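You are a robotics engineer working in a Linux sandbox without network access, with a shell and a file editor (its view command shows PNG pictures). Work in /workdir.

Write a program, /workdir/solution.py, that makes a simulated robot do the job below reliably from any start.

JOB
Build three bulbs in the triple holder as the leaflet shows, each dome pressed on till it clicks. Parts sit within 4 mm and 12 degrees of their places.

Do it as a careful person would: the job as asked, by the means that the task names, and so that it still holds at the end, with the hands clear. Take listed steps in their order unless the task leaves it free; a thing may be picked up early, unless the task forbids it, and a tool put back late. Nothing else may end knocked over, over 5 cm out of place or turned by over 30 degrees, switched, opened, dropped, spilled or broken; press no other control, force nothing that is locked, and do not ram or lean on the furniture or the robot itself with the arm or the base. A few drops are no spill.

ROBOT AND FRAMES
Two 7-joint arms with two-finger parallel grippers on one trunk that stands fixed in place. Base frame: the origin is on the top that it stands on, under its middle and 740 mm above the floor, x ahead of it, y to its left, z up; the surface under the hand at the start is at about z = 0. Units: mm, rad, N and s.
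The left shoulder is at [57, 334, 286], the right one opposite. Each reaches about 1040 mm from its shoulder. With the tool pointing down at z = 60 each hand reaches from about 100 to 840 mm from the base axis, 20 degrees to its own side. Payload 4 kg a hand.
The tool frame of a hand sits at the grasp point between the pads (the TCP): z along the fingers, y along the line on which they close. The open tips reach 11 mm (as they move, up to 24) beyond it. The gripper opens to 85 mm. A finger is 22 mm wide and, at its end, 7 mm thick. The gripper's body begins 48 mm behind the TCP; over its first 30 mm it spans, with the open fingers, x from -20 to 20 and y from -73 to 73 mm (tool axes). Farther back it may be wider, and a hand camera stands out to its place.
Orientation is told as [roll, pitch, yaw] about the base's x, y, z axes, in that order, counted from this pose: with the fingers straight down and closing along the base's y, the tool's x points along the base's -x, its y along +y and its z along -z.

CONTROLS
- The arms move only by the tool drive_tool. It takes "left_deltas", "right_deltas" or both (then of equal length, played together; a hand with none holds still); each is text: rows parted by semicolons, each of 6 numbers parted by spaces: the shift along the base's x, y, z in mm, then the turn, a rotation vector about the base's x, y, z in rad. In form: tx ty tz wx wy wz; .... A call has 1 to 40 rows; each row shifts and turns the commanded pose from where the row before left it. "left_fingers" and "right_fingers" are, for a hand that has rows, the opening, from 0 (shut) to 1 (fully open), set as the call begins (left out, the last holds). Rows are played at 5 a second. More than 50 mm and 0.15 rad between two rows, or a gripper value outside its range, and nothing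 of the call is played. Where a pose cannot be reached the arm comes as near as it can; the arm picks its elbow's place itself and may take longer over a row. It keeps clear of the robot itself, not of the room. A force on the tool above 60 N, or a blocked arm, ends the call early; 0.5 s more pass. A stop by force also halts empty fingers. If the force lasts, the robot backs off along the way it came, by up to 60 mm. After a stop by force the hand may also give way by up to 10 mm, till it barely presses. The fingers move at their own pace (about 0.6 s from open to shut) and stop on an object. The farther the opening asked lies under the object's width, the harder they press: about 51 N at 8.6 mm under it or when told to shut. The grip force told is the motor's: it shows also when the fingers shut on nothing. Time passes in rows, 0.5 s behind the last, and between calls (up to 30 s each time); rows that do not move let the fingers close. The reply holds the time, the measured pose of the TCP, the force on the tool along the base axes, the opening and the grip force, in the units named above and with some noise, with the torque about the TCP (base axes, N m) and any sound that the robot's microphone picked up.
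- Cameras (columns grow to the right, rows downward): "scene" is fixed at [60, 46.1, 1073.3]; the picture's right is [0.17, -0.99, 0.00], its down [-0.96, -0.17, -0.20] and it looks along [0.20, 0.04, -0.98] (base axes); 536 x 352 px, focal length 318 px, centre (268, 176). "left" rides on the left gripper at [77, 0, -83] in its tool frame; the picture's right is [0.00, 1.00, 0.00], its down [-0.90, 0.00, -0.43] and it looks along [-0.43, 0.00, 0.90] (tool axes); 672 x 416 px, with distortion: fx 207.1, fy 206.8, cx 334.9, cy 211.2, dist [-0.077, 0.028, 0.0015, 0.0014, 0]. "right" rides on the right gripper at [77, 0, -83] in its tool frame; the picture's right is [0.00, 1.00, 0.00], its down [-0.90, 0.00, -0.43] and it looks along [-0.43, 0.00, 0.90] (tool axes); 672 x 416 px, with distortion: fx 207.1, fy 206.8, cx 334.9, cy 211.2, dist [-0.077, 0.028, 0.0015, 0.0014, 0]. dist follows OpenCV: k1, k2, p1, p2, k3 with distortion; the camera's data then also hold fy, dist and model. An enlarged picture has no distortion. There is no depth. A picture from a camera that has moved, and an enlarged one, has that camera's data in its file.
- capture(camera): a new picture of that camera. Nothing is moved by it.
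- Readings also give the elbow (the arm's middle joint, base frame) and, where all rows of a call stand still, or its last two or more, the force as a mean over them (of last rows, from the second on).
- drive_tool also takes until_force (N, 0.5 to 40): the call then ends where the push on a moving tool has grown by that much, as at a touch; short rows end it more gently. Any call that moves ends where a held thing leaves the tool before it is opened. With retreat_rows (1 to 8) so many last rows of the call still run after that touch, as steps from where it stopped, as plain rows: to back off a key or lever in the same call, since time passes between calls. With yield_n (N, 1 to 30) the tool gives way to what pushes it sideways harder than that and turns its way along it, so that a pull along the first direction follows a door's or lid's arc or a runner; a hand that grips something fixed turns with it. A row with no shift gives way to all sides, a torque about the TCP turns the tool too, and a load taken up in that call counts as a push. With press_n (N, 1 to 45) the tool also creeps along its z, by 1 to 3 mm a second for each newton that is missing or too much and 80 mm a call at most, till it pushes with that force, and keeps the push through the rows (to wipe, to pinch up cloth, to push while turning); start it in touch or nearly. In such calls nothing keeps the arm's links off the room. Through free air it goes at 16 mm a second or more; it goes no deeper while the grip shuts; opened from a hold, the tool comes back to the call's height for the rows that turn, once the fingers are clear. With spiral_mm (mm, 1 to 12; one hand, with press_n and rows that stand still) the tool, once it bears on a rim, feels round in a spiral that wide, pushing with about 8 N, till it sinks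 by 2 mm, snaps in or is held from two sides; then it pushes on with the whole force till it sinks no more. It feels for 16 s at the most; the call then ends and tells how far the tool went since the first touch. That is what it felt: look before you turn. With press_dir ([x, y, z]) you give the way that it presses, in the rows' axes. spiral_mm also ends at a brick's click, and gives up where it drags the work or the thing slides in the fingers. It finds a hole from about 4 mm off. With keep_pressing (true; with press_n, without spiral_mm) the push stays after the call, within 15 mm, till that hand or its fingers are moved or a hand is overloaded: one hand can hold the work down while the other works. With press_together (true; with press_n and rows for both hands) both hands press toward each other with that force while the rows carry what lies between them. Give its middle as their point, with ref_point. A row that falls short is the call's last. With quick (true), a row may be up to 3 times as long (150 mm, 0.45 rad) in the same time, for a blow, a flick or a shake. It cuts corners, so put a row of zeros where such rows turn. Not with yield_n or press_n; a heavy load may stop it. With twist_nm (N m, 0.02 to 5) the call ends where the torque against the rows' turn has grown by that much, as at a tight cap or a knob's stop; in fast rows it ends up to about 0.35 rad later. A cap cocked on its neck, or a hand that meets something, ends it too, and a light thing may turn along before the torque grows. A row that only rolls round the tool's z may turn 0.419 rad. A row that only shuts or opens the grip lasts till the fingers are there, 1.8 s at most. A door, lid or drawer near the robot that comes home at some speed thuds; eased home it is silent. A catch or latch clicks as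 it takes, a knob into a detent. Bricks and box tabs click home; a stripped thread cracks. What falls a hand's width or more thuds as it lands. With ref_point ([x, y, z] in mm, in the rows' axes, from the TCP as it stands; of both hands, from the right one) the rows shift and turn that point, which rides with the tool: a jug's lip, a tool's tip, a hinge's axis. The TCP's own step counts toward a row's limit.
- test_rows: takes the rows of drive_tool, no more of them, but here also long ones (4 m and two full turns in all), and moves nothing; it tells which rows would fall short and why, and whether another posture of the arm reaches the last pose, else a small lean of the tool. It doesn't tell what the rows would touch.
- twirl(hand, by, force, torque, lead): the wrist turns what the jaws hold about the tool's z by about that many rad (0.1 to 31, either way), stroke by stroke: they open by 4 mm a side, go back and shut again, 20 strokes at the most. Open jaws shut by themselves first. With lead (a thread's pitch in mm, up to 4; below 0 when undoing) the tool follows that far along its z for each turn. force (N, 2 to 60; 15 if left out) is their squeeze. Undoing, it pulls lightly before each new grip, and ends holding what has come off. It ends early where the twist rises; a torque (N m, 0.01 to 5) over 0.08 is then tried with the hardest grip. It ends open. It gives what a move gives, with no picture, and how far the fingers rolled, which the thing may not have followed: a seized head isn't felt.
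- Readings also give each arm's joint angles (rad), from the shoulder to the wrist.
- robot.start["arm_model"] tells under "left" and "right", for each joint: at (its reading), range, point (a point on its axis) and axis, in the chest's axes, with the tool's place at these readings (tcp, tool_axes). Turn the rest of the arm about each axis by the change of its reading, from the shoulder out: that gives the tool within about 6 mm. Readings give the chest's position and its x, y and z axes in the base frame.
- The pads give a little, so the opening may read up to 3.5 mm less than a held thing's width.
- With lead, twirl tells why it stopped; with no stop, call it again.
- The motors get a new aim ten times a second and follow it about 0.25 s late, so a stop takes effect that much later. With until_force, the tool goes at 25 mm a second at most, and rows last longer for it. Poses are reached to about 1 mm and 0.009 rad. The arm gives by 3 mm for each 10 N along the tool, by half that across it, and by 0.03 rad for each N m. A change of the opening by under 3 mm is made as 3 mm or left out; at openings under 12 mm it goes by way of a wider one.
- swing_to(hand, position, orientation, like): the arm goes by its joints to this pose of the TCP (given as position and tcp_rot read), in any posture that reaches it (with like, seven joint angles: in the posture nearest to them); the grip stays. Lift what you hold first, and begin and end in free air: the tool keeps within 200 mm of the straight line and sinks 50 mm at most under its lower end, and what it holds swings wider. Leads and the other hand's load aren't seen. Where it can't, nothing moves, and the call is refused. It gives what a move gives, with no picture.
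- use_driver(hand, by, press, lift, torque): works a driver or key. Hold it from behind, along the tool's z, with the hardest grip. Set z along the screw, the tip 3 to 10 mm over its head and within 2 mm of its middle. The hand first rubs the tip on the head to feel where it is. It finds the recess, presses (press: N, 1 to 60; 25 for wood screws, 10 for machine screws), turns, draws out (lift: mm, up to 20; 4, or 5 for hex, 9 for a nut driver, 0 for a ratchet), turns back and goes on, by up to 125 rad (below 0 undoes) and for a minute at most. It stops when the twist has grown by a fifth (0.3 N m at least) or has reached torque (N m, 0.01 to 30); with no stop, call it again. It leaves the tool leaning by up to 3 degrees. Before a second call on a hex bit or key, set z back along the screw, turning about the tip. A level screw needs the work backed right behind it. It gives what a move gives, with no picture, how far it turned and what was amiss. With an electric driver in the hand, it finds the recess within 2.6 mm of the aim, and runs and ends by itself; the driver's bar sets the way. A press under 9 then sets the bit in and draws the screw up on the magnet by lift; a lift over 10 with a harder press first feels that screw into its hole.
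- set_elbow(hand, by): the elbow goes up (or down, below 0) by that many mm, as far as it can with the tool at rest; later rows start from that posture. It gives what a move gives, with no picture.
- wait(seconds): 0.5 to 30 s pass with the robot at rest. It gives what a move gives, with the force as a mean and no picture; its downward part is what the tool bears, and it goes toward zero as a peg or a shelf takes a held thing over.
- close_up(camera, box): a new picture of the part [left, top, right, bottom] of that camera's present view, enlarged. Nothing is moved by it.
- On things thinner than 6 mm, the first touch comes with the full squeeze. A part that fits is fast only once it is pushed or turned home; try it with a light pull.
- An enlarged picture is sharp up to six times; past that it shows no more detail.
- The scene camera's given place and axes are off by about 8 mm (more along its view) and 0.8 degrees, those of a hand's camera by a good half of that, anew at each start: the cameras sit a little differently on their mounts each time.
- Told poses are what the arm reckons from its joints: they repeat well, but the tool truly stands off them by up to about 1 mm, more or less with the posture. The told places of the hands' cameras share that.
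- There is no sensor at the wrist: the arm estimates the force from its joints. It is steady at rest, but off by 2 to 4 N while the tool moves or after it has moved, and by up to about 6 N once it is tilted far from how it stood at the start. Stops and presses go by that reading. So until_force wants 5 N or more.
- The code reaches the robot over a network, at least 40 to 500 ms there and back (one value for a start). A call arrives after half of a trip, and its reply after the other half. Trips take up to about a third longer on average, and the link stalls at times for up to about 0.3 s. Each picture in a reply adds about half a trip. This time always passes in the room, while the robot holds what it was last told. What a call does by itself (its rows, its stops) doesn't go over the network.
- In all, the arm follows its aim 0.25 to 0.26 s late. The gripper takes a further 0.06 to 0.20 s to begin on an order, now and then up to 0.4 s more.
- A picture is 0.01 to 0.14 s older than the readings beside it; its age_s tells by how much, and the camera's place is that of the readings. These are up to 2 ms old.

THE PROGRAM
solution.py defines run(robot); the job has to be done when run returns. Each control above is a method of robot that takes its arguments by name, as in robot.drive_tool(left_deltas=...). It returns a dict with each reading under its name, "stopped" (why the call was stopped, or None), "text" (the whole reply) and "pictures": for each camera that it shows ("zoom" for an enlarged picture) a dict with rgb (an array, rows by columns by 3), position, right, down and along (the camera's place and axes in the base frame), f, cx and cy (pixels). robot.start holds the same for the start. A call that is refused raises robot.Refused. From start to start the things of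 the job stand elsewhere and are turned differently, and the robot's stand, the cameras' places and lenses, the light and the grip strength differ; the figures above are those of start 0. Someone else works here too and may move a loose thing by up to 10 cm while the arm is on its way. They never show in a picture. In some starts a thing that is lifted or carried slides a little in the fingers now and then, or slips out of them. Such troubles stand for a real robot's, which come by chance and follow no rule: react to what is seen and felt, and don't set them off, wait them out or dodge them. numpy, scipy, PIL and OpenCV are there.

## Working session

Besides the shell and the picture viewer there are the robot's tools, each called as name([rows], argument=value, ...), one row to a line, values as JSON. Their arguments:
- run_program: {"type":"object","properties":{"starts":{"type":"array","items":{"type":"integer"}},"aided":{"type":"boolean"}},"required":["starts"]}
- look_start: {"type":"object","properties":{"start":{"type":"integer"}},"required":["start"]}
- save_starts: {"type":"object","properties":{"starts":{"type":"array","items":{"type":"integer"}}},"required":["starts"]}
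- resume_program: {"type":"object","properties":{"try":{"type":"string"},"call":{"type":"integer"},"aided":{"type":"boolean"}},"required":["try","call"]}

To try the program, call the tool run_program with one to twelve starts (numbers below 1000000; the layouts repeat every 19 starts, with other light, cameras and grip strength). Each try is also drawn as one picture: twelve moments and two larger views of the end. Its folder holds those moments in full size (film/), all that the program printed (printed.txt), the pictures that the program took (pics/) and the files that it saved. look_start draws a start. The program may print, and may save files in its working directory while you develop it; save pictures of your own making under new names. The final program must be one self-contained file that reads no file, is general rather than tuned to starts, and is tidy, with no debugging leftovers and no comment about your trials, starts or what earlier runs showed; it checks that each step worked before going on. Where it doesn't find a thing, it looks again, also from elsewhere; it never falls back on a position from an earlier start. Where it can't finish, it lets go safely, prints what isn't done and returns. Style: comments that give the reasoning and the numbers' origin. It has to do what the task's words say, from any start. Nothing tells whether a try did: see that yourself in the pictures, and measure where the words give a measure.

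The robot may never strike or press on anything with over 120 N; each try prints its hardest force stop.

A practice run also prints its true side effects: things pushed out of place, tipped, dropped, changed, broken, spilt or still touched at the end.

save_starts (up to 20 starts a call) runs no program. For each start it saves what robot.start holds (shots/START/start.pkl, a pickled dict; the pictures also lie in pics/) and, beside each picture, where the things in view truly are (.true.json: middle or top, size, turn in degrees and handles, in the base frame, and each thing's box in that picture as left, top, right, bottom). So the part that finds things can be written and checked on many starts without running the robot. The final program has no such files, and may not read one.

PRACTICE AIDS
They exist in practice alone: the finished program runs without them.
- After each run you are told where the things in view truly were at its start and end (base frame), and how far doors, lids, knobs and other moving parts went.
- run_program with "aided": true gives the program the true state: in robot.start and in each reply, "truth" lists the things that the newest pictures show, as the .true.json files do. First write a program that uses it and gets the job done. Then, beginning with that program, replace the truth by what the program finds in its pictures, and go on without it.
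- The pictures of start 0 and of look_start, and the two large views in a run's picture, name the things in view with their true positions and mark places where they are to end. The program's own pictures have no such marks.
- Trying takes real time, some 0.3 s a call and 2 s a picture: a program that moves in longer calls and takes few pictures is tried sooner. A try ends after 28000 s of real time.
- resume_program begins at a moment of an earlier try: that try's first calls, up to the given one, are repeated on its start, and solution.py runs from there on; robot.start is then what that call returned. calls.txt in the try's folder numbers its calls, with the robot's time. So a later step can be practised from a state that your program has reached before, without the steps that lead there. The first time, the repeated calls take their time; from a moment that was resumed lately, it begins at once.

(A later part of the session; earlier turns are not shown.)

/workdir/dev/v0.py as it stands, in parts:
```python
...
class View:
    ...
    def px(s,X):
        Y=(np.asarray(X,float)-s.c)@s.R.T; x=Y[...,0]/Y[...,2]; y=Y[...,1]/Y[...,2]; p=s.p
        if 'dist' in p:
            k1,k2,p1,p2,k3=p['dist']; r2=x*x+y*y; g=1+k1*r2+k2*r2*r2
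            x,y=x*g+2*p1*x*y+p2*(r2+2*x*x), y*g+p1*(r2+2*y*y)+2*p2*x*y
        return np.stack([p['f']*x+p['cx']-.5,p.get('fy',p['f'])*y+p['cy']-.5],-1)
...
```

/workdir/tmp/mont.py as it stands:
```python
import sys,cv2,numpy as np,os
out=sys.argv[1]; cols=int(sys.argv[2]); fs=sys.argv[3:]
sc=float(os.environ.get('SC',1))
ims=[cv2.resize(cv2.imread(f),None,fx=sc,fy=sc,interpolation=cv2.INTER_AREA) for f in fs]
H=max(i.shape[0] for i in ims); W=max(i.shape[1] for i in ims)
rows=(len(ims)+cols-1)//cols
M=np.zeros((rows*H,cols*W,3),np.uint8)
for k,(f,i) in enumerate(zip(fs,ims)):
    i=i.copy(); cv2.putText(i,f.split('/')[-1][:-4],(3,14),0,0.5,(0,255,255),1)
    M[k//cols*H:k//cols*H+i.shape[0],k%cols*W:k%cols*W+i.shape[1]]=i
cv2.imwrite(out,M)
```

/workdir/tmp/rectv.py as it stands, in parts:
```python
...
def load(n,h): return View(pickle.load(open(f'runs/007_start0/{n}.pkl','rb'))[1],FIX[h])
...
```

View /workdir/tmp/sheet0.png

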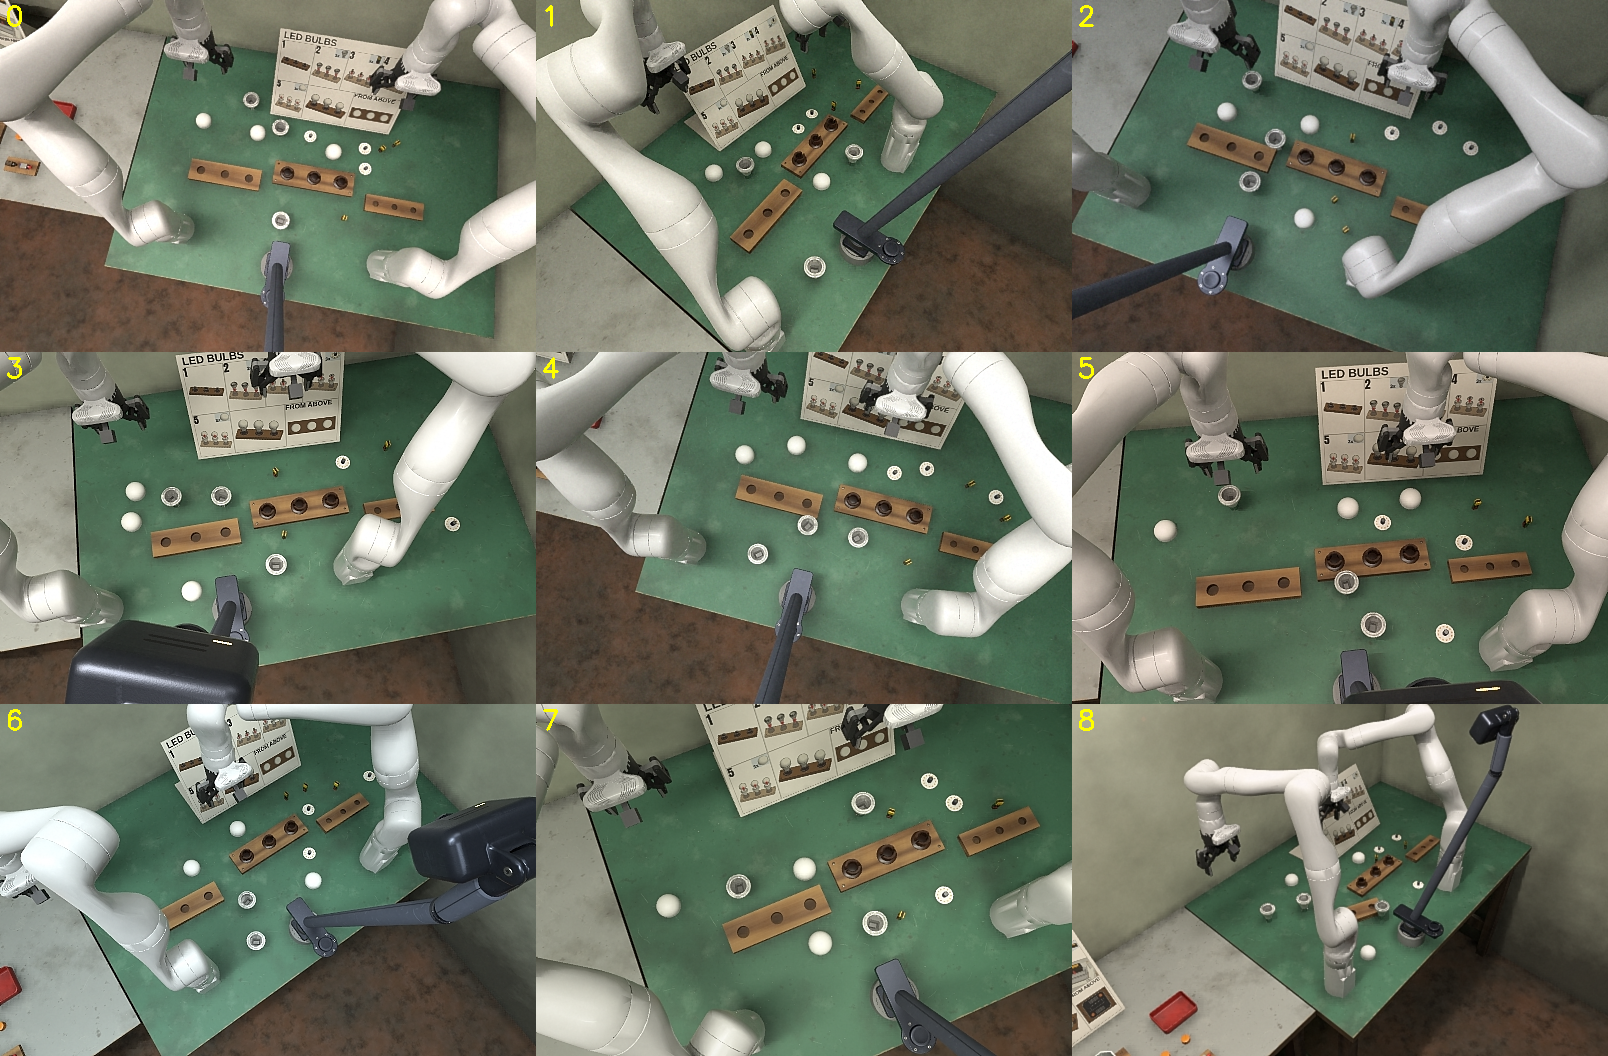

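View /workdir/tmp/sheet9.png

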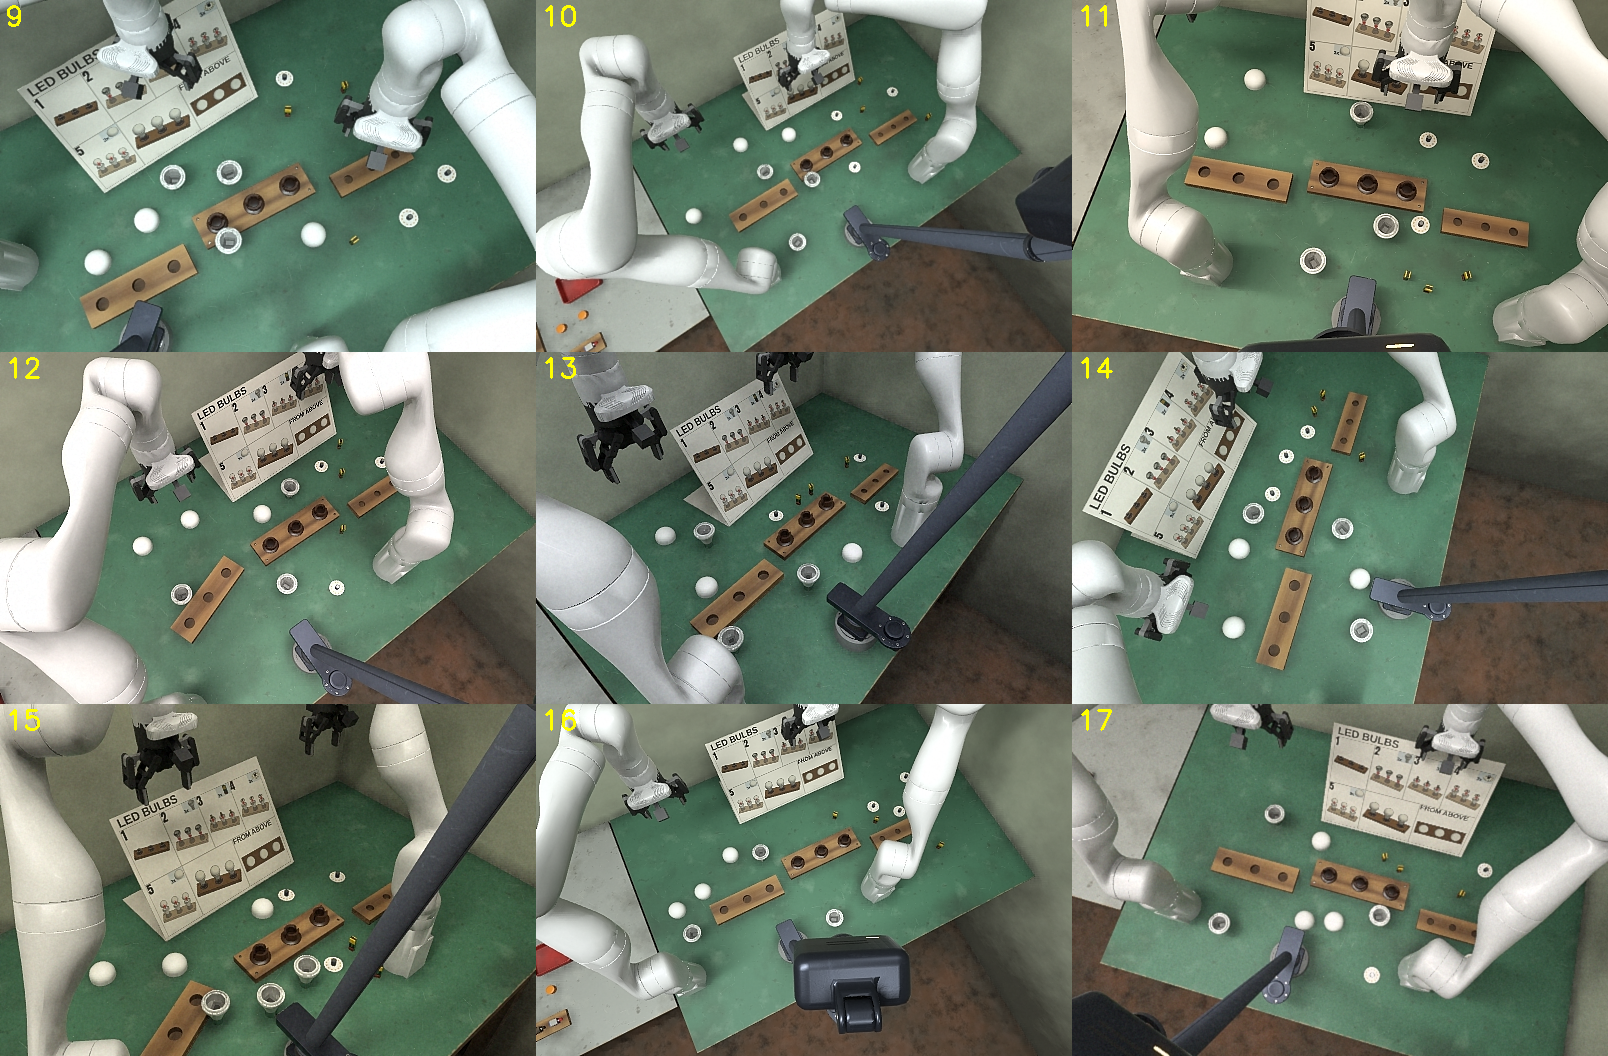

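```bash
cd /workdir && python3 tmp/mont.py tmp/a.png 2 shots/0/pics/000_{left,right}.png shots/9/pics/000_{left,right}.png shots/15/pics/000_{left,right}.png; ls runs/*/pics | head -100; cat dev/e6.py
```

```text
runs/002_start1/pics:
000_left.json
000_left.png
000_right.json
000_right.png
000_scene.json
000_scene.png

runs/003_start0/pics:
000_left.json
000_left.png
000_right.json
000_right.png
000_scene.json
000_scene.png
002_zoom.json
002_zoom.png
003_zoom.json
003_zoom.png
004_zoom.json
004_zoom.png
005_zoom.json
005_zoom.png
006_zoom.json
006_zoom.png
007_zoom.json
007_zoom.png
008_zoom.json
008_zoom.png
009_zoom.json
009_zoom.png
012_zoom.json
012_zoom.png
017_zoom.json
017_zoom.png
020_zoom.json
020_zoom.png

runs/004_start0/pics:
000_left.json
000_left.png
000_right.json
000_right.png
000_scene.json
000_scene.png
005_left.json
005_left.png
006_zoom.json
006_zoom.png
009_left.json
009_left.png
010_zoom.json
010_zoom.png
014_left.json
014_left.png
015_zoom.json
015_zoom.png
020_right.json
020_right.png
021_zoom.json
021_zoom.png
024_right.json
024_right.png
025_zoom.json
025_zoom.png
029_right.json
029_right.png
030_zoom.json
030_zoom.png
032_right.json
032_right.png
033_zoom.json
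033_zoom.png
034_right.json
034_right.png
035_zoom.json
035_zoom.png
036_right.json
036_right.png
037_zoom.json
037_zoom.png
039_right.json
039_right.png
040_zoom.json
040_zoom.png
043_right.json
043_right.png
044_zoom.json
044_zoom.png
045_right.json
045_right.png
046_zoom.json
046_zoom.png
047_right.json
047_right.png
048_zoom.json
048_zoom.png
049_right.json
049_right.png

def opening(b,h,mm,n=4): b.move(h,n=n,fingers=mm/85.2)
def go(b,h,p,yaw):
    az=np.arctan2(p[1]-SH[h][1],p[0]-SH[h][0]); polar(b,h,p,wrap(yaw-az-np.pi))
def inhand(b,h,name,dz=20,half=75):
    p,R=b.pose(h); b.zoom(h,p+R[:,2]*dz,half,name)
def ex(b): print('    X',extra(b.r))
S=[np.array([299.5,-75.5+90*k]) for k in(1,0,-1)]
def run(robot):
    b=Bot(robot); h='left'
    b.cmd[h]=(b.cmd[h][0],rot(np.pi))
    def th(tag):
        r=robot.capture(camera='scene'); print('TRUTH',tag,[(t['centre'],t['tilt']) for t in r['truth'] if 'housing' in t['name'] and 'bulb' in t['name']])
    th('start')
    go(b,h,(215,-30,165),np.radians(172)); th('half')
    go(b,h,(138,12,150),np.radians(172)); th('above'); b.cap(h)
    opening(b,h,66); th('opened')
    b.move(h,(138,12,120)); th('120')
    b.move(h,(138,12,100)); th('100'); b.cap(h)
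    b.move(h,(138,12,170))
    polar(b,h,(400,450,250),0)
    h='right'
    for k,(x,y,yaw) in enumerate(((440,-289,226),(467,-334,129))):
        go(b,h,(x,y,150),np.radians(yaw)); opening(b,h,24); b.move(h,(x,y,80)); b.move(h,(x,y,54),step=10); inhand(b,h,f'pre_d{k}',30,45); opening(b,h,0); b.move(h,(x,y,170)); inhand(b,h,f'in_d{k}',30,45)
        go(b,h,(*S[k],170),np.radians(270)); b.move(h,(*S[k],140)); inhand(b,h,f'over_d{k}',40,70)
        b.move(h,(*S[k],(111,100)[k]),step=3,until_force=8); ex(b); inhand(b,h,f'down_d{k}',20,70)
        b.move(h,(*S[k],111)); opening(b,h,13.5); ex(b); b.move(h,(*S[k],170),step=10)
    view(b,h,np.array([*S[1],70]),(0,0),260,np.pi,40,'seated_d')
    view(b,h,np.array([*S[1],70]),(60,0),220,np.pi,40,'seated_d2')
    for k,(x,y) in enumerate(((450,-43),(367,-245))):
        go(b,h,(x,y,150),np.radians(270 if k==0 else 200)); opening(b,h,26); b.move(h,(x,y,50)); b.move(h,(x,y,29),step=10); opening(b,h,0); b.move(h,(x,y,150)); inhand(b,h,f'in_p{k}',25,55)
        go(b,h,(*S[k],150),np.radians(220)); b.move(h,(*S[k],130)); inhand(b,h,f'over_p{k}',30,70)
        b.move(h,(*S[k],108),step=3,until_force=8); ex(b); opening(b,h,20); b.move(h,(*S[k],150))
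    view(b,h,np.array([*S[1],70]),(0,0),260,np.pi,40,'seated_p')
    view(b,h,np.array([*S[1],90]),(77,0),210,np.pi,40,'seated_p2')
    polar(b,h,(400,-400,250),0)
    h='left'
    for k,(x,y) in enumerate(((439,335),(428,140))):
        go(b,h,(x,y,160),np.radians((180,90,90)[k])); opening(b,h,66); b.move(h,(x,y,50)); b.move(h,(x,y,24),step=10); inhand(b,h,f'pre_m{k}',10); opening(b,h,0); b.move(h,(x,y,160)); inhand(b,h,f'in_m{k}',10)
        go(b,h,(*S[k],160),np.radians(180)); b.move(h,(*S[k],130)); inhand(b,h,f'over_m{k}',20,90)
        b.move(h,(*S[k],100),step=2,until_force=8); ex(b); inhand(b,h,f'touch_m{k}',20,90)
        for f in ((10,15,20,25,30,35,40,45),(45,))[k]:
            b.move(h,n=10,press_n=f); ex(b)
        inhand(b,h,f'down_m{k}',20,90)
        opening(b,h,66); b.move(h,(*S[k],160))
    view(b,h,np.array([*S[1],70]),(150,0),240,np.pi,70,'seated_m')
    polar(b,h,(400,450,250),0)
```

View /workdir/tmp/a.png

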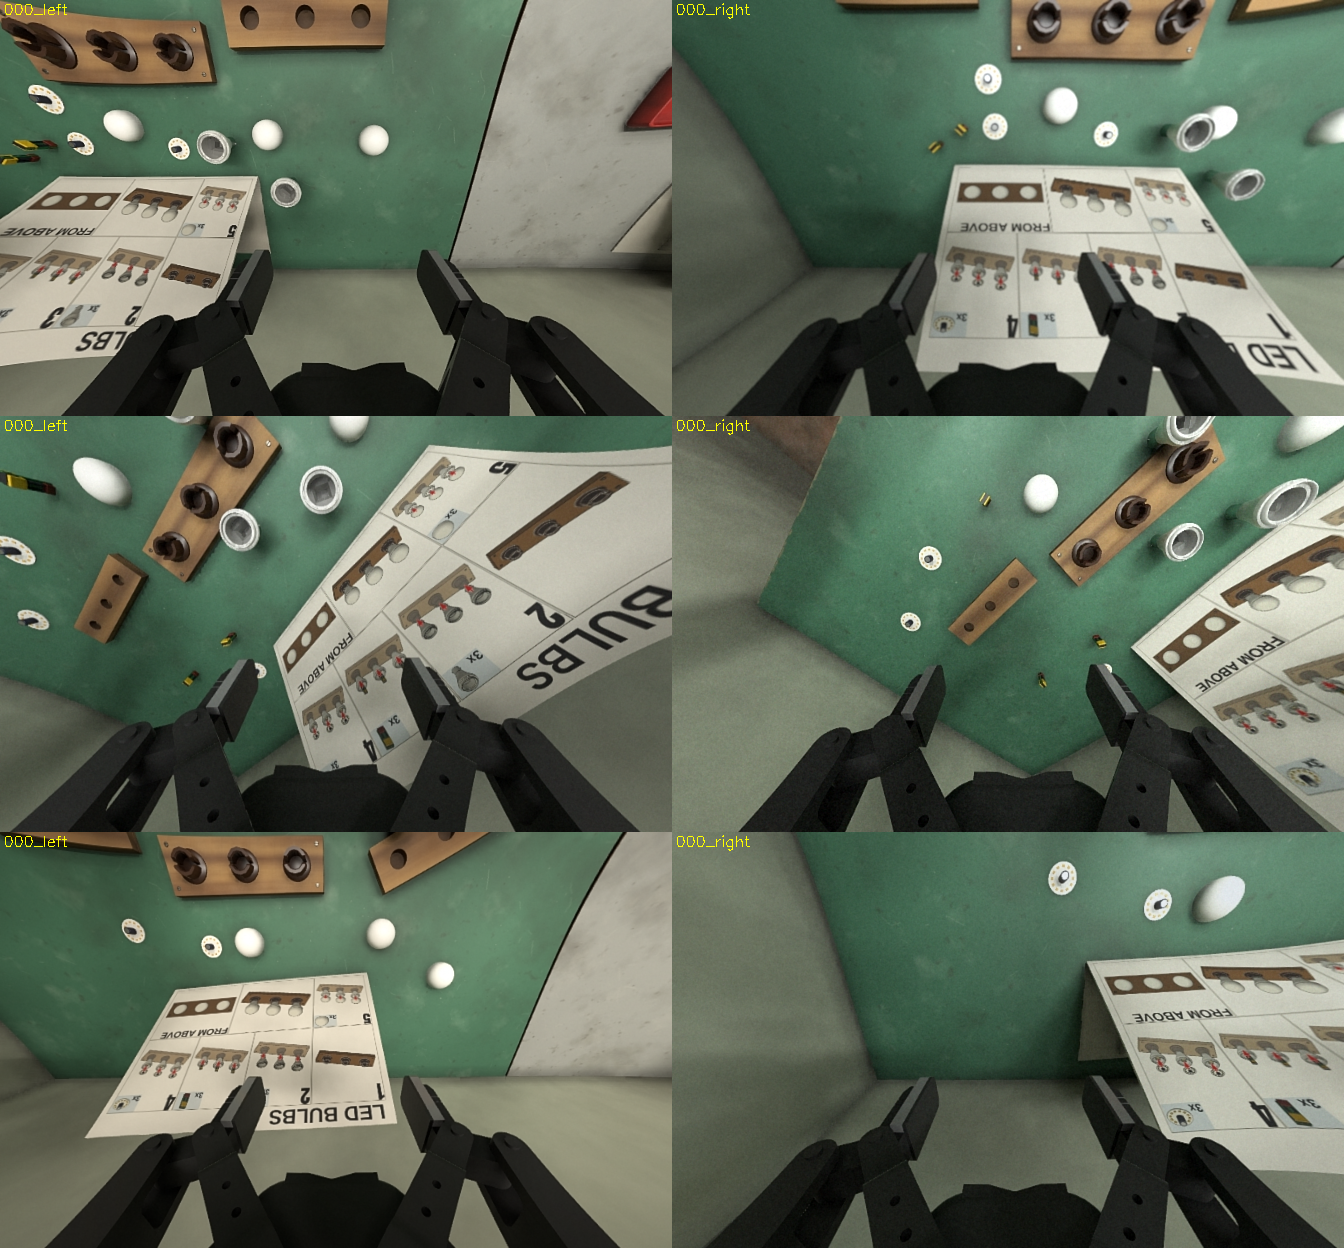

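```bash
cd /workdir && ls runs/007_start0/*.png runs/008_start0/*.png runs/010_start0/*.png | tr '\n' ' '; R=runs/010_start0; SC=0.62 python3 tmp/mont.py tmp/a.png 4 $R/pre_d0.png $R/in_d0.png $R/over_d0.png $R/seated_d.png $R/in_p0.png $R/over_p0.png $R/seated_p.png $R/seated_p2.png $R/pre_m0.png $R/over_m0.png runs/008_start0/pre_h0.png runs/008_start0/over_h0.png runs/008_start0/in_h2.png runs/008_start0/in_h1.png $R/seated_d2.png $R/seated_m.png; grep -h "planar\|want" $R/printed.txt runs/007_start0/printed.txt | cut -c1-150 | awk 'NR%3==0' | head -40
```

```text
runs/007_start0/cal_left_0.png runs/007_start0/cal_left_1.png runs/007_start0/cal_left_2.png runs/007_start0/cal_left_3.png runs/007_start0/cal_left_4.png runs/007_start0/cal_left_5.png runs/007_start0/cal_left_6.png runs/007_start0/cal_left_7.png runs/007_start0/cal_left_8.png runs/007_start0/cal_left_9.png runs/007_start0/cal_right_0.png runs/007_start0/cal_right_1.png runs/007_start0/cal_right_2.png runs/007_start0/cal_right_3.png runs/007_start0/cal_right_4.png runs/007_start0/cal_right_5.png runs/007_start0/cal_right_6.png runs/007_start0/cal_right_7.png runs/007_start0/cal_right_8.png runs/007_start0/dome_16.png runs/007_start0/dome_17.png runs/007_start0/dome_18.png runs/007_start0/drv_12.png runs/007_start0/drv_13.png runs/007_start0/drv_14.png runs/007_start0/film.png runs/007_start0/hous_10.png runs/007_start0/hous_11.png runs/007_start0/hous_12.png runs/007_start0/hous_13.png runs/007_start0/hous_14.png runs/007_start0/hous_15.png runs/007_start0/plate_15.png runs/007_start0/plate_16.png runs/007_start0/sock_10.png runs/007_start0/sock_11.png runs/007_start0/sock_9.png runs/008_start0/down_d0.png runs/008_start0/down_d1.png runs/008_start0/down_d2.png runs/008_start0/down_m0.png runs/008_start0/down_m1.png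 runs/008_start0/down_m2.png runs/008_start0/film.png runs/008_start0/in_d0.png runs/008_start0/in_d1.png runs/008_start0/in_d2.png runs/008_start0/in_h0.png runs/008_start0/in_h1.png runs/008_start0/in_h2.png runs/008_start0/in_m0.png runs/008_start0/in_m1.png runs/008_start0/in_m2.png runs/008_start0/in_p0.png runs/008_start0/in_p1.png runs/008_start0/in_p2.png runs/008_start0/over_d0.png runs/008_start0/over_d1.png runs/008_start0/over_d2.png runs/008_start0/over_h0.png runs/008_start0/over_h1.png runs/008_start0/over_h2.png runs/008_start0/over_m0.png runs/008_start0/over_m1.png runs/008_start0/over_m2.png runs/008_start0/over_p0.png runs/008_start0/over_p1.png runs/008_start0/over_p2.png runs/008_start0/pre_d0.png runs/008_start0/pre_d1.png runs/008_start0/pre_d2.png runs/008_start0/pre_h0.png runs/008_start0/pre_h1.png runs/008_start0/pre_h2.png runs/008_start0/pre_m0.png runs/008_start0/pre_m1.png runs/008_start0/pre_m2.png runs/008_start0/pre_p0.png runs/008_start0/pre_p1.png runs/008_start0/pre_p2.png runs/008_start0/seated_d.png runs/008_start0/seated_h.png runs/008_start0/seated_m.png runs/008_start0/seated_p.png runs/010_start0/down_d0.png runs/010_start0/down_d1.png runs/010_start0/down_m0.png runs/010_start0/down_m1.png runs/010_start0/film.png runs/010_start0/in_d0.png runs/010_start0/in_d1.png runs/010_start0/in_m0.png runs/010_start0/in_m1.png runs/010_start0/in_p0.png runs/010_start0/in_p1.png runs/010_start0/over_d0.png runs/010_start0/over_d1.png runs/010_start0/over_m0.png runs/010_start0/over_m1.png runs/010_start0/over_p0.png runs/010_start0/over_p1.png runs/010_start0/pre_d0.png runs/010_start0/pre_d1.png runs/010_start0/pre_m0.png runs/010_start0/pre_m1.png runs/010_start0/seated_d.png runs/010_start0/seated_d2.png runs/010_start0/seated_m.png runs/010_start0/seated_p.png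 runs/010_start0/seated_p2.png runs/010_start0/touch_m0.png runs/010_start0/touch_m1.png    planar [-0.34  0.19 -0.    1.84  0.    1.11  0.  ] got [-0.201, 0.183, 0.171, 1.85, -0.038, 1.107, 0.045] [135.0, 351.1, 699.0] ["left joints allow
   planar [-0.01  0.42  0.    1.88 -0.    0.84 -0.88] got [0.138, 0.428, 0.211, 1.885, -0.12, 0.843, -0.759] [235.0, -311.1, 668.1] ["right joints all
   planar [ 0.85  0.32  0.    2.11 -0.    0.71 -0.85] got [0.702, 0.33, -0.182, 2.112, 0.087, 0.703, -0.937] [167.0, -247.0, 683.9] ["right joints all
   planar [ 0.27  0.26 -0.    2.15  0.    0.74  0.08] got [0.115, 0.264, -0.18, 2.147, 0.072, 0.733, -0.002] [169.1, -323.2, 691.9] ["right joints all
   planar [ 0.82  0.36  0.    2.09 -0.    0.69 -0.82] got [0.665, 0.379, -0.187, 2.08, 0.105, 0.696, -0.92] [185.0, -239.0, 676.9] ["right joints allo
   planar [ 0.92  0.39 -0.    1.9  -0.    0.86 -0.92] got [0.846, 0.389, -0.098, 1.901, 0.051, 0.848, -0.972] [169.0, 214.0, 675.0] ["left joints allo
   planar [ 0.91  0.62 -0.    1.5   0.    1.03 -0.91] got [0.866, 0.623, -0.073, 1.491, 0.049, 1.031, -0.942] [223.0, 147.0, 628.1] ["left joints allo
   want [ 0.    0.08  0.    1.7  -0.    1.36 -0.  ] got [-0.117, 0.084, -0.126, 1.698, 0.012, 1.363, -0.012] [94.0, -338.9, 704.9] []
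   planar [ 0.97  0.39 -0.    1.99 -0.    0.76 -0.97] got [0.667, 0.429, -0.403, 1.979, 0.237, 0.78, -1.206] [199.1, -228.1, 669.9] ["right joints all
   planar [ 0.87  0.22 -0.    1.81 -0.    1.11 -2.45] got [0.693, 0.232, -0.216, 1.801, 0.052, 1.114, -2.496] [137.0, -273.0, 695.9] ["right joints al
   planar [ 0.81  0.19 -0.    2.04 -0.    0.91 -0.02] got [0.152, 0.272, -0.787, 2.026, 0.236, 0.932, -0.278] [168.1, -320.9, 691.9] ["right joints al
   planar [ 0.81  0.45 -0.    2.14  0.    0.55 -2.38] got [0.799, 0.449, -0.002, 2.145, 0.002, 0.545, -2.372] [191.0, -202.7, 665.1] ["right joints al
   planar [ 0.87  0.11 -0.    2.59  0.    0.44 -0.87] got [-0.073, 0.623, -1.522, 2.531, 0.916, 0.82, -2.361] [298.8, -359.0, 631.0] ['right hand out 
   planar [ 0.86  0.37 -0.    2.64 -0.    0.13 -2.43] got [-0.047, 0.309, -1.08, 2.531, 0.557, 0.531, -3.075] [182.1, -343.9, 688.1] ['right hand out 
   planar [ 0.29  0.35 -0.    2.2  -0.    0.59 -1.86] got [-0.237, 0.45, -0.682, 2.183, 0.464, 0.653, -2.342] [232.9, -379.0, 666.0] ["right joints al
   planar [ 1.19  0.45  0.    1.73  0.    0.97 -1.19] got [0.92, 0.485, -0.393, 1.714, 0.215, 0.988, -1.388] [182.0, 179.0, 659.1] ["left joints allow
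   planar [ 1.15  0.54  0.    1.33  0.    1.28 -1.15] got [0.935, 0.569, -0.361, 1.316, 0.199, 1.297, -1.295] [198.0, 153.0, 642.0] ["left joints allo
   planar [1.   0.46 0.   1.56 0.   1.12 1.36] got [0.428, 0.658, -0.969, 1.531, 0.555, 1.255, 0.881] [294.0, 232.9, 622.2] ["left joints allow a turn
   planar [ 1.08  0.5  -0.    1.56  0.    1.08 -1.87] got [0.969, 0.517, -0.169, 1.55, 0.093, 1.087, -1.944] [182.0, 162.2, 651.8] ["left joints allow
   planar [ 1.52  0.35  0.    2.2  -0.    0.59 -1.52] got [1.192, 0.386, -0.405, 2.197, 0.258, 0.6, -1.789] [122.9, 187.1, 677.0] ["left joints allow 
   planar [ 1.57  0.33  0.    2.25  0.    0.56 -1.57] got [1.241, 0.37, -0.401, 2.244, 0.26, 0.567, -1.843] [114.0, 190.0, 678.9] ["left joints allow 
   planar [ 1.33  0.36 -0.    2.18  0.    0.6  -1.33] got [1.038, 0.398, -0.368, 2.166, 0.241, 0.614, -1.581] [147.2, 194.2, 675.0] ["left joints allo
   planar [ 1.23  0.41  0.    2.16 -0.    0.57 -1.23] got [0.949, 0.447, -0.363, 2.154, 0.276, 0.585, -1.515] [168.9, 186.9, 666.0] ["left joints allo
   planar [-0.01  0.45 -0.    2.02  0.    0.68  0.01] got [-0.269, 0.485, -0.339, 2.002, 0.239, 0.698, -0.223] [246.2, 387.0, 659.0] ["left joints all
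   planar [-0.01  0.64  0.    1.89 -0.    0.61  0.01] got [-0.213, 0.67, -0.29, 1.876, 0.297, 0.641, -0.262] [312.9, 390.0, 617.0] ["left joints allow
```

View /workdir/tmp/a.png

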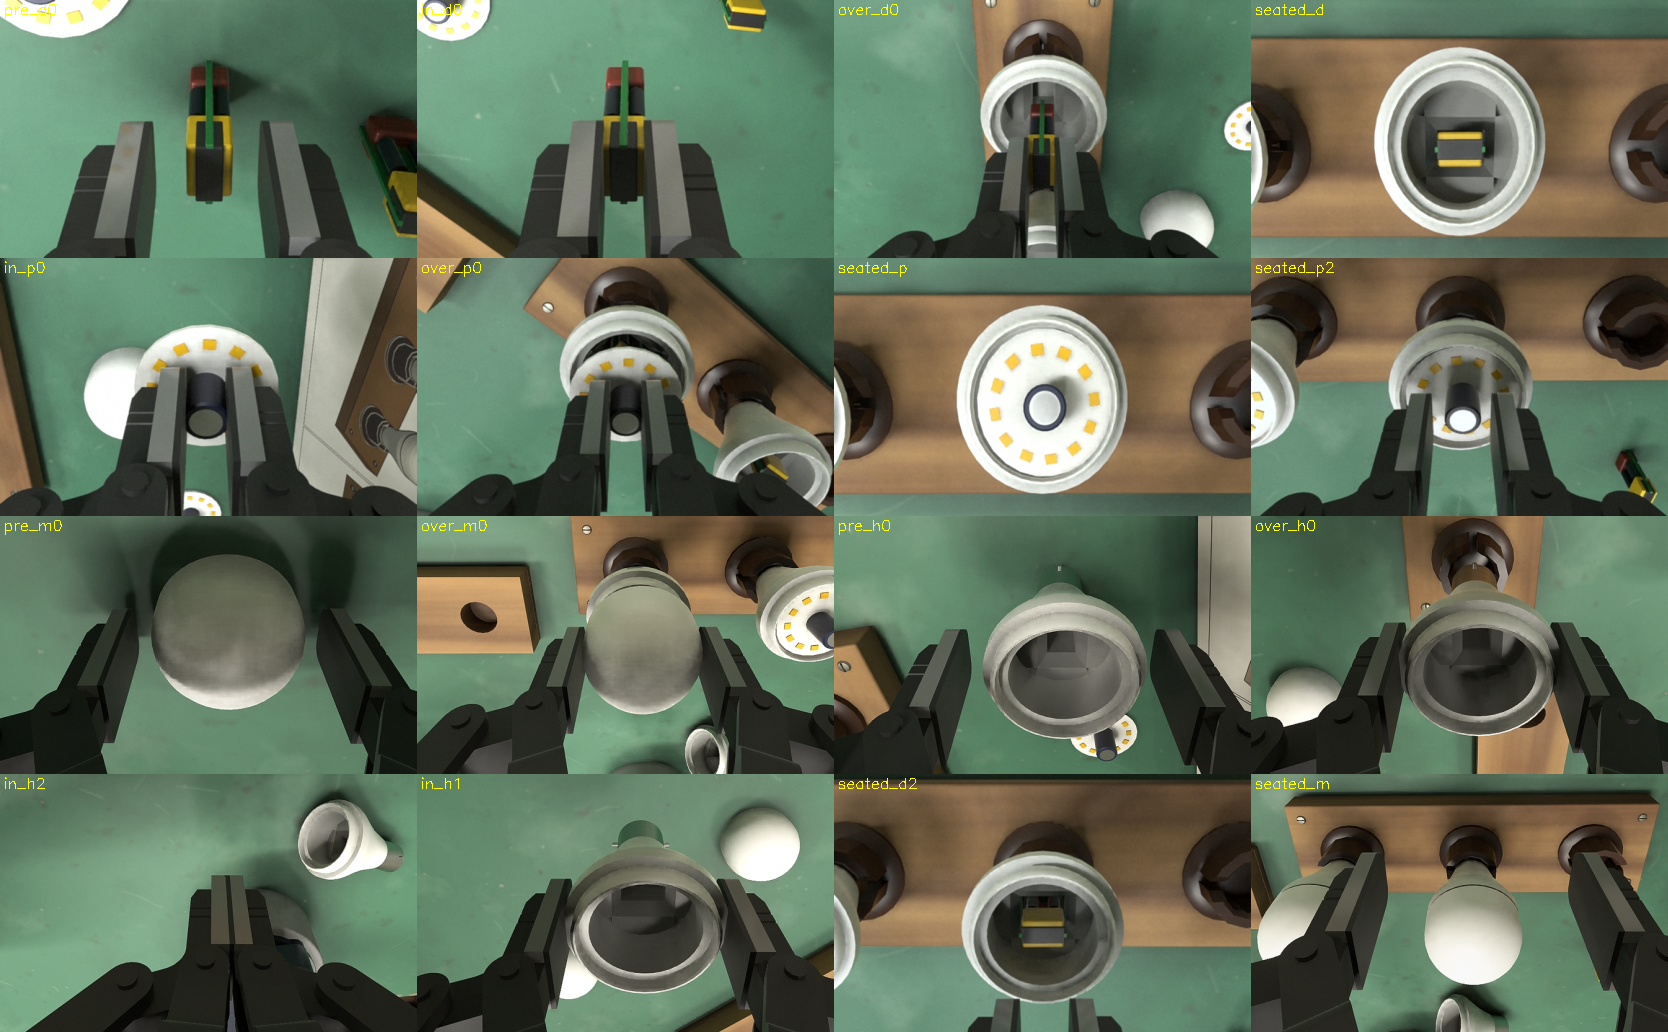

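```bash
cd /workdir && cat > tmp/col.py <<'E'
import sys,json; sys.path.insert(0,'dev')
from v0 import *
def lc(p): 
    L=np.log(np.asarray(p,float)+4); return np.stack([L[...,1]-L[...,0],L[...,0]-L[...,2]],-1)
for s in range(19):
    st=pickle.load(open(f'shots/{s}/start.pkl','rb'))
    for c in('left','right'):
        v=View(st['pictures'][c]); im=cv2.GaussianBlur(v.rgb,(0,0),1); C=lc(im)
        g=(C[...,0]>.25)&(im[...,1]>50); t=np.median(C[g],0); tp=np.percentile(C[g][:,0],[3,50,97])
        th=json.load(open(f'shots/{s}/pics/000_{c}.true.json'))['things']; W=[]
        for k in th:
            if k['name']=='bulb dome':
                u=v.px(np.array(k['centre'])).round().astype(int)
                if 0<=u[0]<672 and 0<=u[1]<416 and im[u[1],u[0]].min()>120: W.append(np.r_[C[u[1],u[0]],im[u[1],u[0],1]])
        w=(C[...,1]>.45)&(im[...,0]>80)&(C[...,0]<-.15)
        wall=np.median(C[300:350,300:370].reshape(-1,2),0)
        noise=np.median(np.abs(v.rgb-im)[g])*1.5
        print(s,c[0],'table',t,tp,'G',np.median(im[g][:,1]).round(),'white',np.median(W,0) if W else None,'wood',np.median(C[w],0) if w.any() else None,'wall',wall,'n',noise.round(1))
E
python3 tmp/col.py; head -c 700 shots/0/pics/000_left.true.json
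```

```text
0 l table [ 0.34 -0.09] [0.25 0.34 0.41] G 110.0 white [ -0.     0.04 254.92] wood [-0.26  0.62] wall [0.02 0.15] n 0.8
0 r table [ 0.38 -0.17] [0.27 0.38 0.47] G 110.0 white [ -0.    -0.   254.48] wood [-0.21  0.52] wall [-0.    0.07] n 1.1
1 l table [ 0.33 -0.05] [0.25 0.33 0.39] G 119.0 white [ -0.01   0.11 252.09] wood [-0.27  0.65] wall [0.  0.2] n 0.7
1 r table [ 0.37 -0.09] [0.26 0.37 0.43] G 112.0 white [  0.     0.02 254.59] wood [-0.24  0.61] wall [-0.03  0.16] n 0.9
2 l table [ 0.36 -0.14] [0.26 0.36 0.44] G 113.0 white [ -0.    -0.   253.37] wood [-0.25  0.58] wall [-0.02  0.09] n 1.8
2 r table [ 0.36 -0.1 ] [0.26 0.36 0.43] G 86.0 white [ -0.02   0.06 221.42] wood [-0.26  0.6 ] wall [-0.04  0.14] n 1.0
3 l table [ 0.34 -0.06] [0.25 0.34 0.39] G 109.0 white [ -0.01   0.06 250.46] wood [-0.27  0.66] wall [0.01 0.19] n 1.8
3 r table [ 0.37 -0.11] [0.26 0.37 0.44] G 90.0 white [ -0.01   0.06 205.58] wood [-0.25  0.6 ] wall [-0.03  0.13] n 1.0
4 l table [ 0.3  -0.01] [0.25 0.3  0.36] G 103.0 white [ -0.02   0.07 248.47] wood [-0.32  0.72] wall [-0.04  0.24] n 1.7
4 r table [ 0.33 -0.05] [0.26 0.33 0.39] G 103.0 white [  0.     0.01 254.69] wood [-0.29  0.66] wall [-0.06  0.18] n 0.9
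5 l table [ 0.39 -0.18] [0.28 0.39 0.47] G 100.0 white [  0.03  -0.01 224.45] wood [-0.22  0.54] wall [0.07 0.07] n 0.8
5 r table [ 0.36 -0.1 ] [0.26 0.36 0.43] G 107.0 white [ -0.01   0.06 242.69] wood [-0.25  0.61] wall [-0.04  0.16] n 1.1
6 l table [ 0.38 -0.15] [0.27 0.38 0.44] G 96.0 white [  0.02   0.03 190.11] wood [-0.26  0.62] wall [0.05 0.1 ] n 0.8
6 r table [ 0.35 -0.11] [0.26 0.35 0.43] G 117.0 white [  0.    -0.   254.69] wood [-0.25  0.59] wall [-0.03  0.12] n 1.5
7 l table [ 0.35 -0.12] [0.26 0.35 0.43] G 101.0 white [  0.     0.05 208.69] wood [-0.25  0.63] wall [0.05 0.12] n 1.0
7 r table [ 0.37 -0.09] [0.26 0.37 0.45] G 98.0 white [ -0.     0.05 242.5 ] wood [-0.24  0.62] wall [-0.02  0.14] n 1.4
8 l table [ 0.35 -0.09] [0.26 0.35 0.42] G 98.0 white [ -0.01   0.07 222.31] wood [-0.28  0.67] wall [0.01 0.17] n 1.0
8 r table [ 0.35 -0.09] [0.26 0.35 0.42] G 109.0 white [ -0.     0.05 253.19] wood [-0.25  0.61] wall [-0.03  0.16] n 0.9
9 l table [ 0.38 -0.15] [0.26 0.38 0.45] G 102.0 white [  0.     0.03 242.2 ] wood [-0.23  0.57] wall [-0.01  0.09] n 1.2
9 r table [ 0.39 -0.15] [0.27 0.39 0.47] G 117.0 white [ -0.    -0.   254.41] wood [-0.21  0.54] wall [ 0.45 -0.18] n 2.0
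10 l table [ 0.39 -0.16] [0.27 0.39 0.47] G 102.0 white [  0.02   0.01 222.6 ] wood [-0.22  0.58] wall [0.07 0.09] n 1.5
10 r table [ 0.38 -0.12] [0.27 0.38 0.45] G 109.0 white [ -0.     0.05 244.81] wood [-0.23  0.59] wall [-0.02  0.13] n 1.0
11 l table [ 0.33 -0.04] [0.26 0.33 0.38] G 104.0 white [ -0.04   0.1  230.75] wood [-0.29  0.72] wall [-0.01  0.22] n 1.0
11 r table [ 0.35 -0.04] [0.26 0.35 0.4 ] G 121.0 white [ -0.     0.04 254.68] wood [-0.26  0.65] wall [-0.05  0.19] n 0.6
12 l table [ 0.36 -0.15] [0.26 0.36 0.44] G 97.0 white [  0.     0.01 226.32] wood [-0.24  0.56] wall [0.05 0.09] n 0.7
12 r table [ 0.37 -0.17] [0.26 0.37 0.46] G 109.0 white [ -0.     0.   253.52] wood [-0.21  0.52] wall [0.   0.07] n 1.7
13 l table [ 0.35 -0.1 ] [0.26 0.35 0.41] G 115.0 white [ -0.01   0.06 244.2 ] wood [-0.27  0.62] wall [0.02 0.15] n 1.1
13 r table [ 0.4  -0.18] [0.28 0.4  0.47] G 119.0 white [  0.     0.   254.28] wood [-0.21  0.52] wall [0.01 0.06] n 1.2
14 l table [ 0.33 -0.05] [0.25 0.33 0.39] G 106.0 white [ -0.04   0.11 237.8 ] wood [-0.28  0.67] wall [0.01 0.2 ] n 0.6
14 r table [ 0.39 -0.15] [0.27 0.39 0.46] G 108.0 white [  0.01  -0.02 249.97] wood [-0.21  0.54] wall [-0.01  0.1 ] n 1.1
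15 l table [ 0.35 -0.07] [0.25 0.35 0.41] G 109.0 white [ -0.     0.   254.97] wood [-0.26  0.63] wall [-0.    0.18] n 0.6
15 r table [ 0.37 -0.15] [0.26 0.37 0.46] G 106.0 white [  0.03  -0.04 231.11] wood [-0.22  0.53] wall [0.06 0.11] n 1.4
16 l table [ 0.37 -0.1 ] [0.26 0.37 0.45] G 113.0 white [  0.01   0.06 236.75] wood [-0.23  0.62] wall [0.05 0.14] n 1.3
16 r table [ 0.35 -0.11] [0.26 0.35 0.42] G 126.0 white [  0.    -0.   254.55] wood [-0.23  0.56] wall [-0.03  0.13] n 0.8
17 l table [ 0.35 -0.13] [0.26 0.35 0.43] G 108.0 white [ -0.02   0.04 239.36] wood [-0.25  0.58] wall [0.03 0.11] n 0.7
17 r table [ 0.42 -0.24] [0.28 0.42 0.52] G 93.0 white [  0.04  -0.06 243.29] wood [-0.21  0.53] wall [0.08 0.02] n 0.9
18 l table [ 0.42 -0.19] [0.3  0.42 0.5 ] G 110.0 white [  0.07  -0.03 238.86] wood [-0.77  0.85] wall [0.1  0.06] n 0.9
18 r table [ 0.37 -0.11] [0.26 0.37 0.45] G 98.0 white [  0.01   0.02 238.85] wood [-0.24  0.61] wall [-0.02  0.13] n 0.9
{"time_s": 0.0, "things": [{"name": "bulb housing", "centre": [440.0, 64.0, 35.0], "size": [54.0, 54.0, 70.0], "yaw": 79.0, "tilt": 0, "foot_top_z": [0.0, 71.0], "box": [196, 130, 237, 164]}, {"name": "lamp driver", "centre": [440.0, -289.0, 19.0], "size": [16.0, 10.0, 38.0], "yaw": -134.0, "tilt": 0, "foot_top_z": [0.0, 38.0], "box": [11, 139, 58, 152]}, {"name": "diode plate", "centre": [450.0, -43.0, 8.0], "size": [42.0, 42.0, 16.0], "yaw": -94.0, "tilt": 0, "foot_top_z": [0.0, 16.0], "box": [168, 138, 190, 160]}, {"name": "bulb housing", "centre": [138.0, 12.0, 35.0], "size": [54.0, 54.0, 70.0], "yaw": -98.0, "tilt": 0, "foot_top_z": [0.0, 71.0]}, {"name": "lamp driver", "centre": [467.0
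```

```bash
cd /workdir && R=runs/007_start0; SC=0.62 python3 tmp/mont.py tmp/a.png 4 $R/hous_1{0,1,2,3,4,5}.png $R/drv_1{2,3,4}.png $R/plate_16.png $R/dome_1{7,8}.png $R/sock_{9,10}.png $R/cal_left_0.png $R/cal_right_3.png; python3 - <<'E'
import pickle
p,z,r=pickle.load(open('runs/007_start0/hous_11.pkl','rb'))
print({k:(v if k!='rgb' else v.shape) for k,v in p.items()}); print({k:(v if k!='rgb' else v.shape) for k,v in z.items()}); print({k:v for k,v in r.items() if k!='pictures'})
E
```

```text
{'position': array([153.6,  12.2, 188.7]), 'right': array([ 0.005 , -1.    ,  0.0023]), 'down': array([-0.9017, -0.0035,  0.4323]), 'along': array([-0.4323, -0.0043, -0.9017]), 'f': 207.1, 'cx': 334.9, 'cy': 211.2, 'fy': 206.8, 'dist': array([-0.077 ,  0.028 ,  0.0015,  0.0014,  0.    ]), 'model': 'radial', 'age_s': 0.042, 'rgb': (416, 672, 3)}
{'position': array([153.6,  12.2, 188.7]), 'right': array([ 0.005 , -1.    ,  0.0023]), 'down': array([-0.9018, -0.0035,  0.4323]), 'along': array([-0.4323, -0.0043, -0.9018]), 'f': 605.0, 'cx': 340.0, 'cy': 428.2, 'age_s': 0.045, 'rgb': (416, 672, 3)}
{'stopped': None, 'text': "clock: 132.3\nleft_position: [76.4, 12.2, 106.1]\nleft_tcp_rot: [0.002, -0.004, -3.138]\nleft_ft_force: [-0.5, -0.9, 0.2]\nleft_mean force: [-0.53, -0.95, 0.26]\nleft_wrist_torque: [0.08, 0.04, 0.1]\nleft_finger_gap: 85.2\nleft_finger_force: 0.1\nleft_joint angles: [1.201, 0.393, -0.398, 2.199, 0.265, 0.592, -1.796]\nleft_elbow: [123.0, 184.0, 675.0]\nright_position: [399.2, -400.2, 299.9]\nright_tcp_rot: [0.002, 0.002, 2.933]\nright_ft_force: [-0.2, 1.6, -0.7]\nright_mean force: [-0.17, 1.6, -0.69]\nright_wrist_torque: [-0.03, -0.15, -0.08]\nright_finger_gap: 85.2\nright_finger_force: 0.0\nright_joint angles: [-1.237, 0.442, -1.459, 1.74, 0.45, 1.37, -0.513]\nright_elbow: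 [106.1, -498.1, 668.9]\nleft joints allow a turn about the tool's z of: [1.047, -1.222]\nchest position: [-0.1, -0.1, 285.7]\nchest axes: [[1.0, 0.0, 0.0], [0.0, 1.0, 0.0], [0.0, 0.0, 1.0]]", 'clock': 132.3, 'left_position': [76.4, 12.2, 106.1], 'left_tcp_rot': [0.002, -0.004, -3.138], 'left_ft_force': [-0.5, -0.9, 0.2], 'left_mean force': [-0.53, -0.95, 0.26], 'left_wrist_torque': [0.08, 0.04, 0.1], 'left_finger_gap': 85.2, 'left_finger_force': 0.1, 'left_joint angles': [1.201, 0.393, -0.398, 2.199, 0.265, 0.592, -1.796], 'left_elbow': [123.0, 184.0, 675.0], 'right_position': [399.2, -400.2, 299.9], 'right_tcp_rot': [0.002, 0.002, 2.933], 'right_ft_force': [-0.2, 1.6, -0.7], 'right_mean force': [-0.17, 1.6, -0.69], 'right_wrist_torque': [-0.03, -0.15, -0.08], 'right_finger_gap': 85.2, 'right_finger_force': 0.0, 'right_joint angles': [-1.237, 0.442, -1.459, 1.74, 0.45, 1.37, -0.513], 'right_elbow': [106.1, -498.1, 668.9], "left joints allow a turn about the tool's z of": [1.047, -1.222], 'chest position': [-0.1, -0.1, 285.7], 'chest axes': [[1.0, 0.0, 0.0], [0.0, 1.0, 0.0], [0.0, 0.0, 1.0]]}
```

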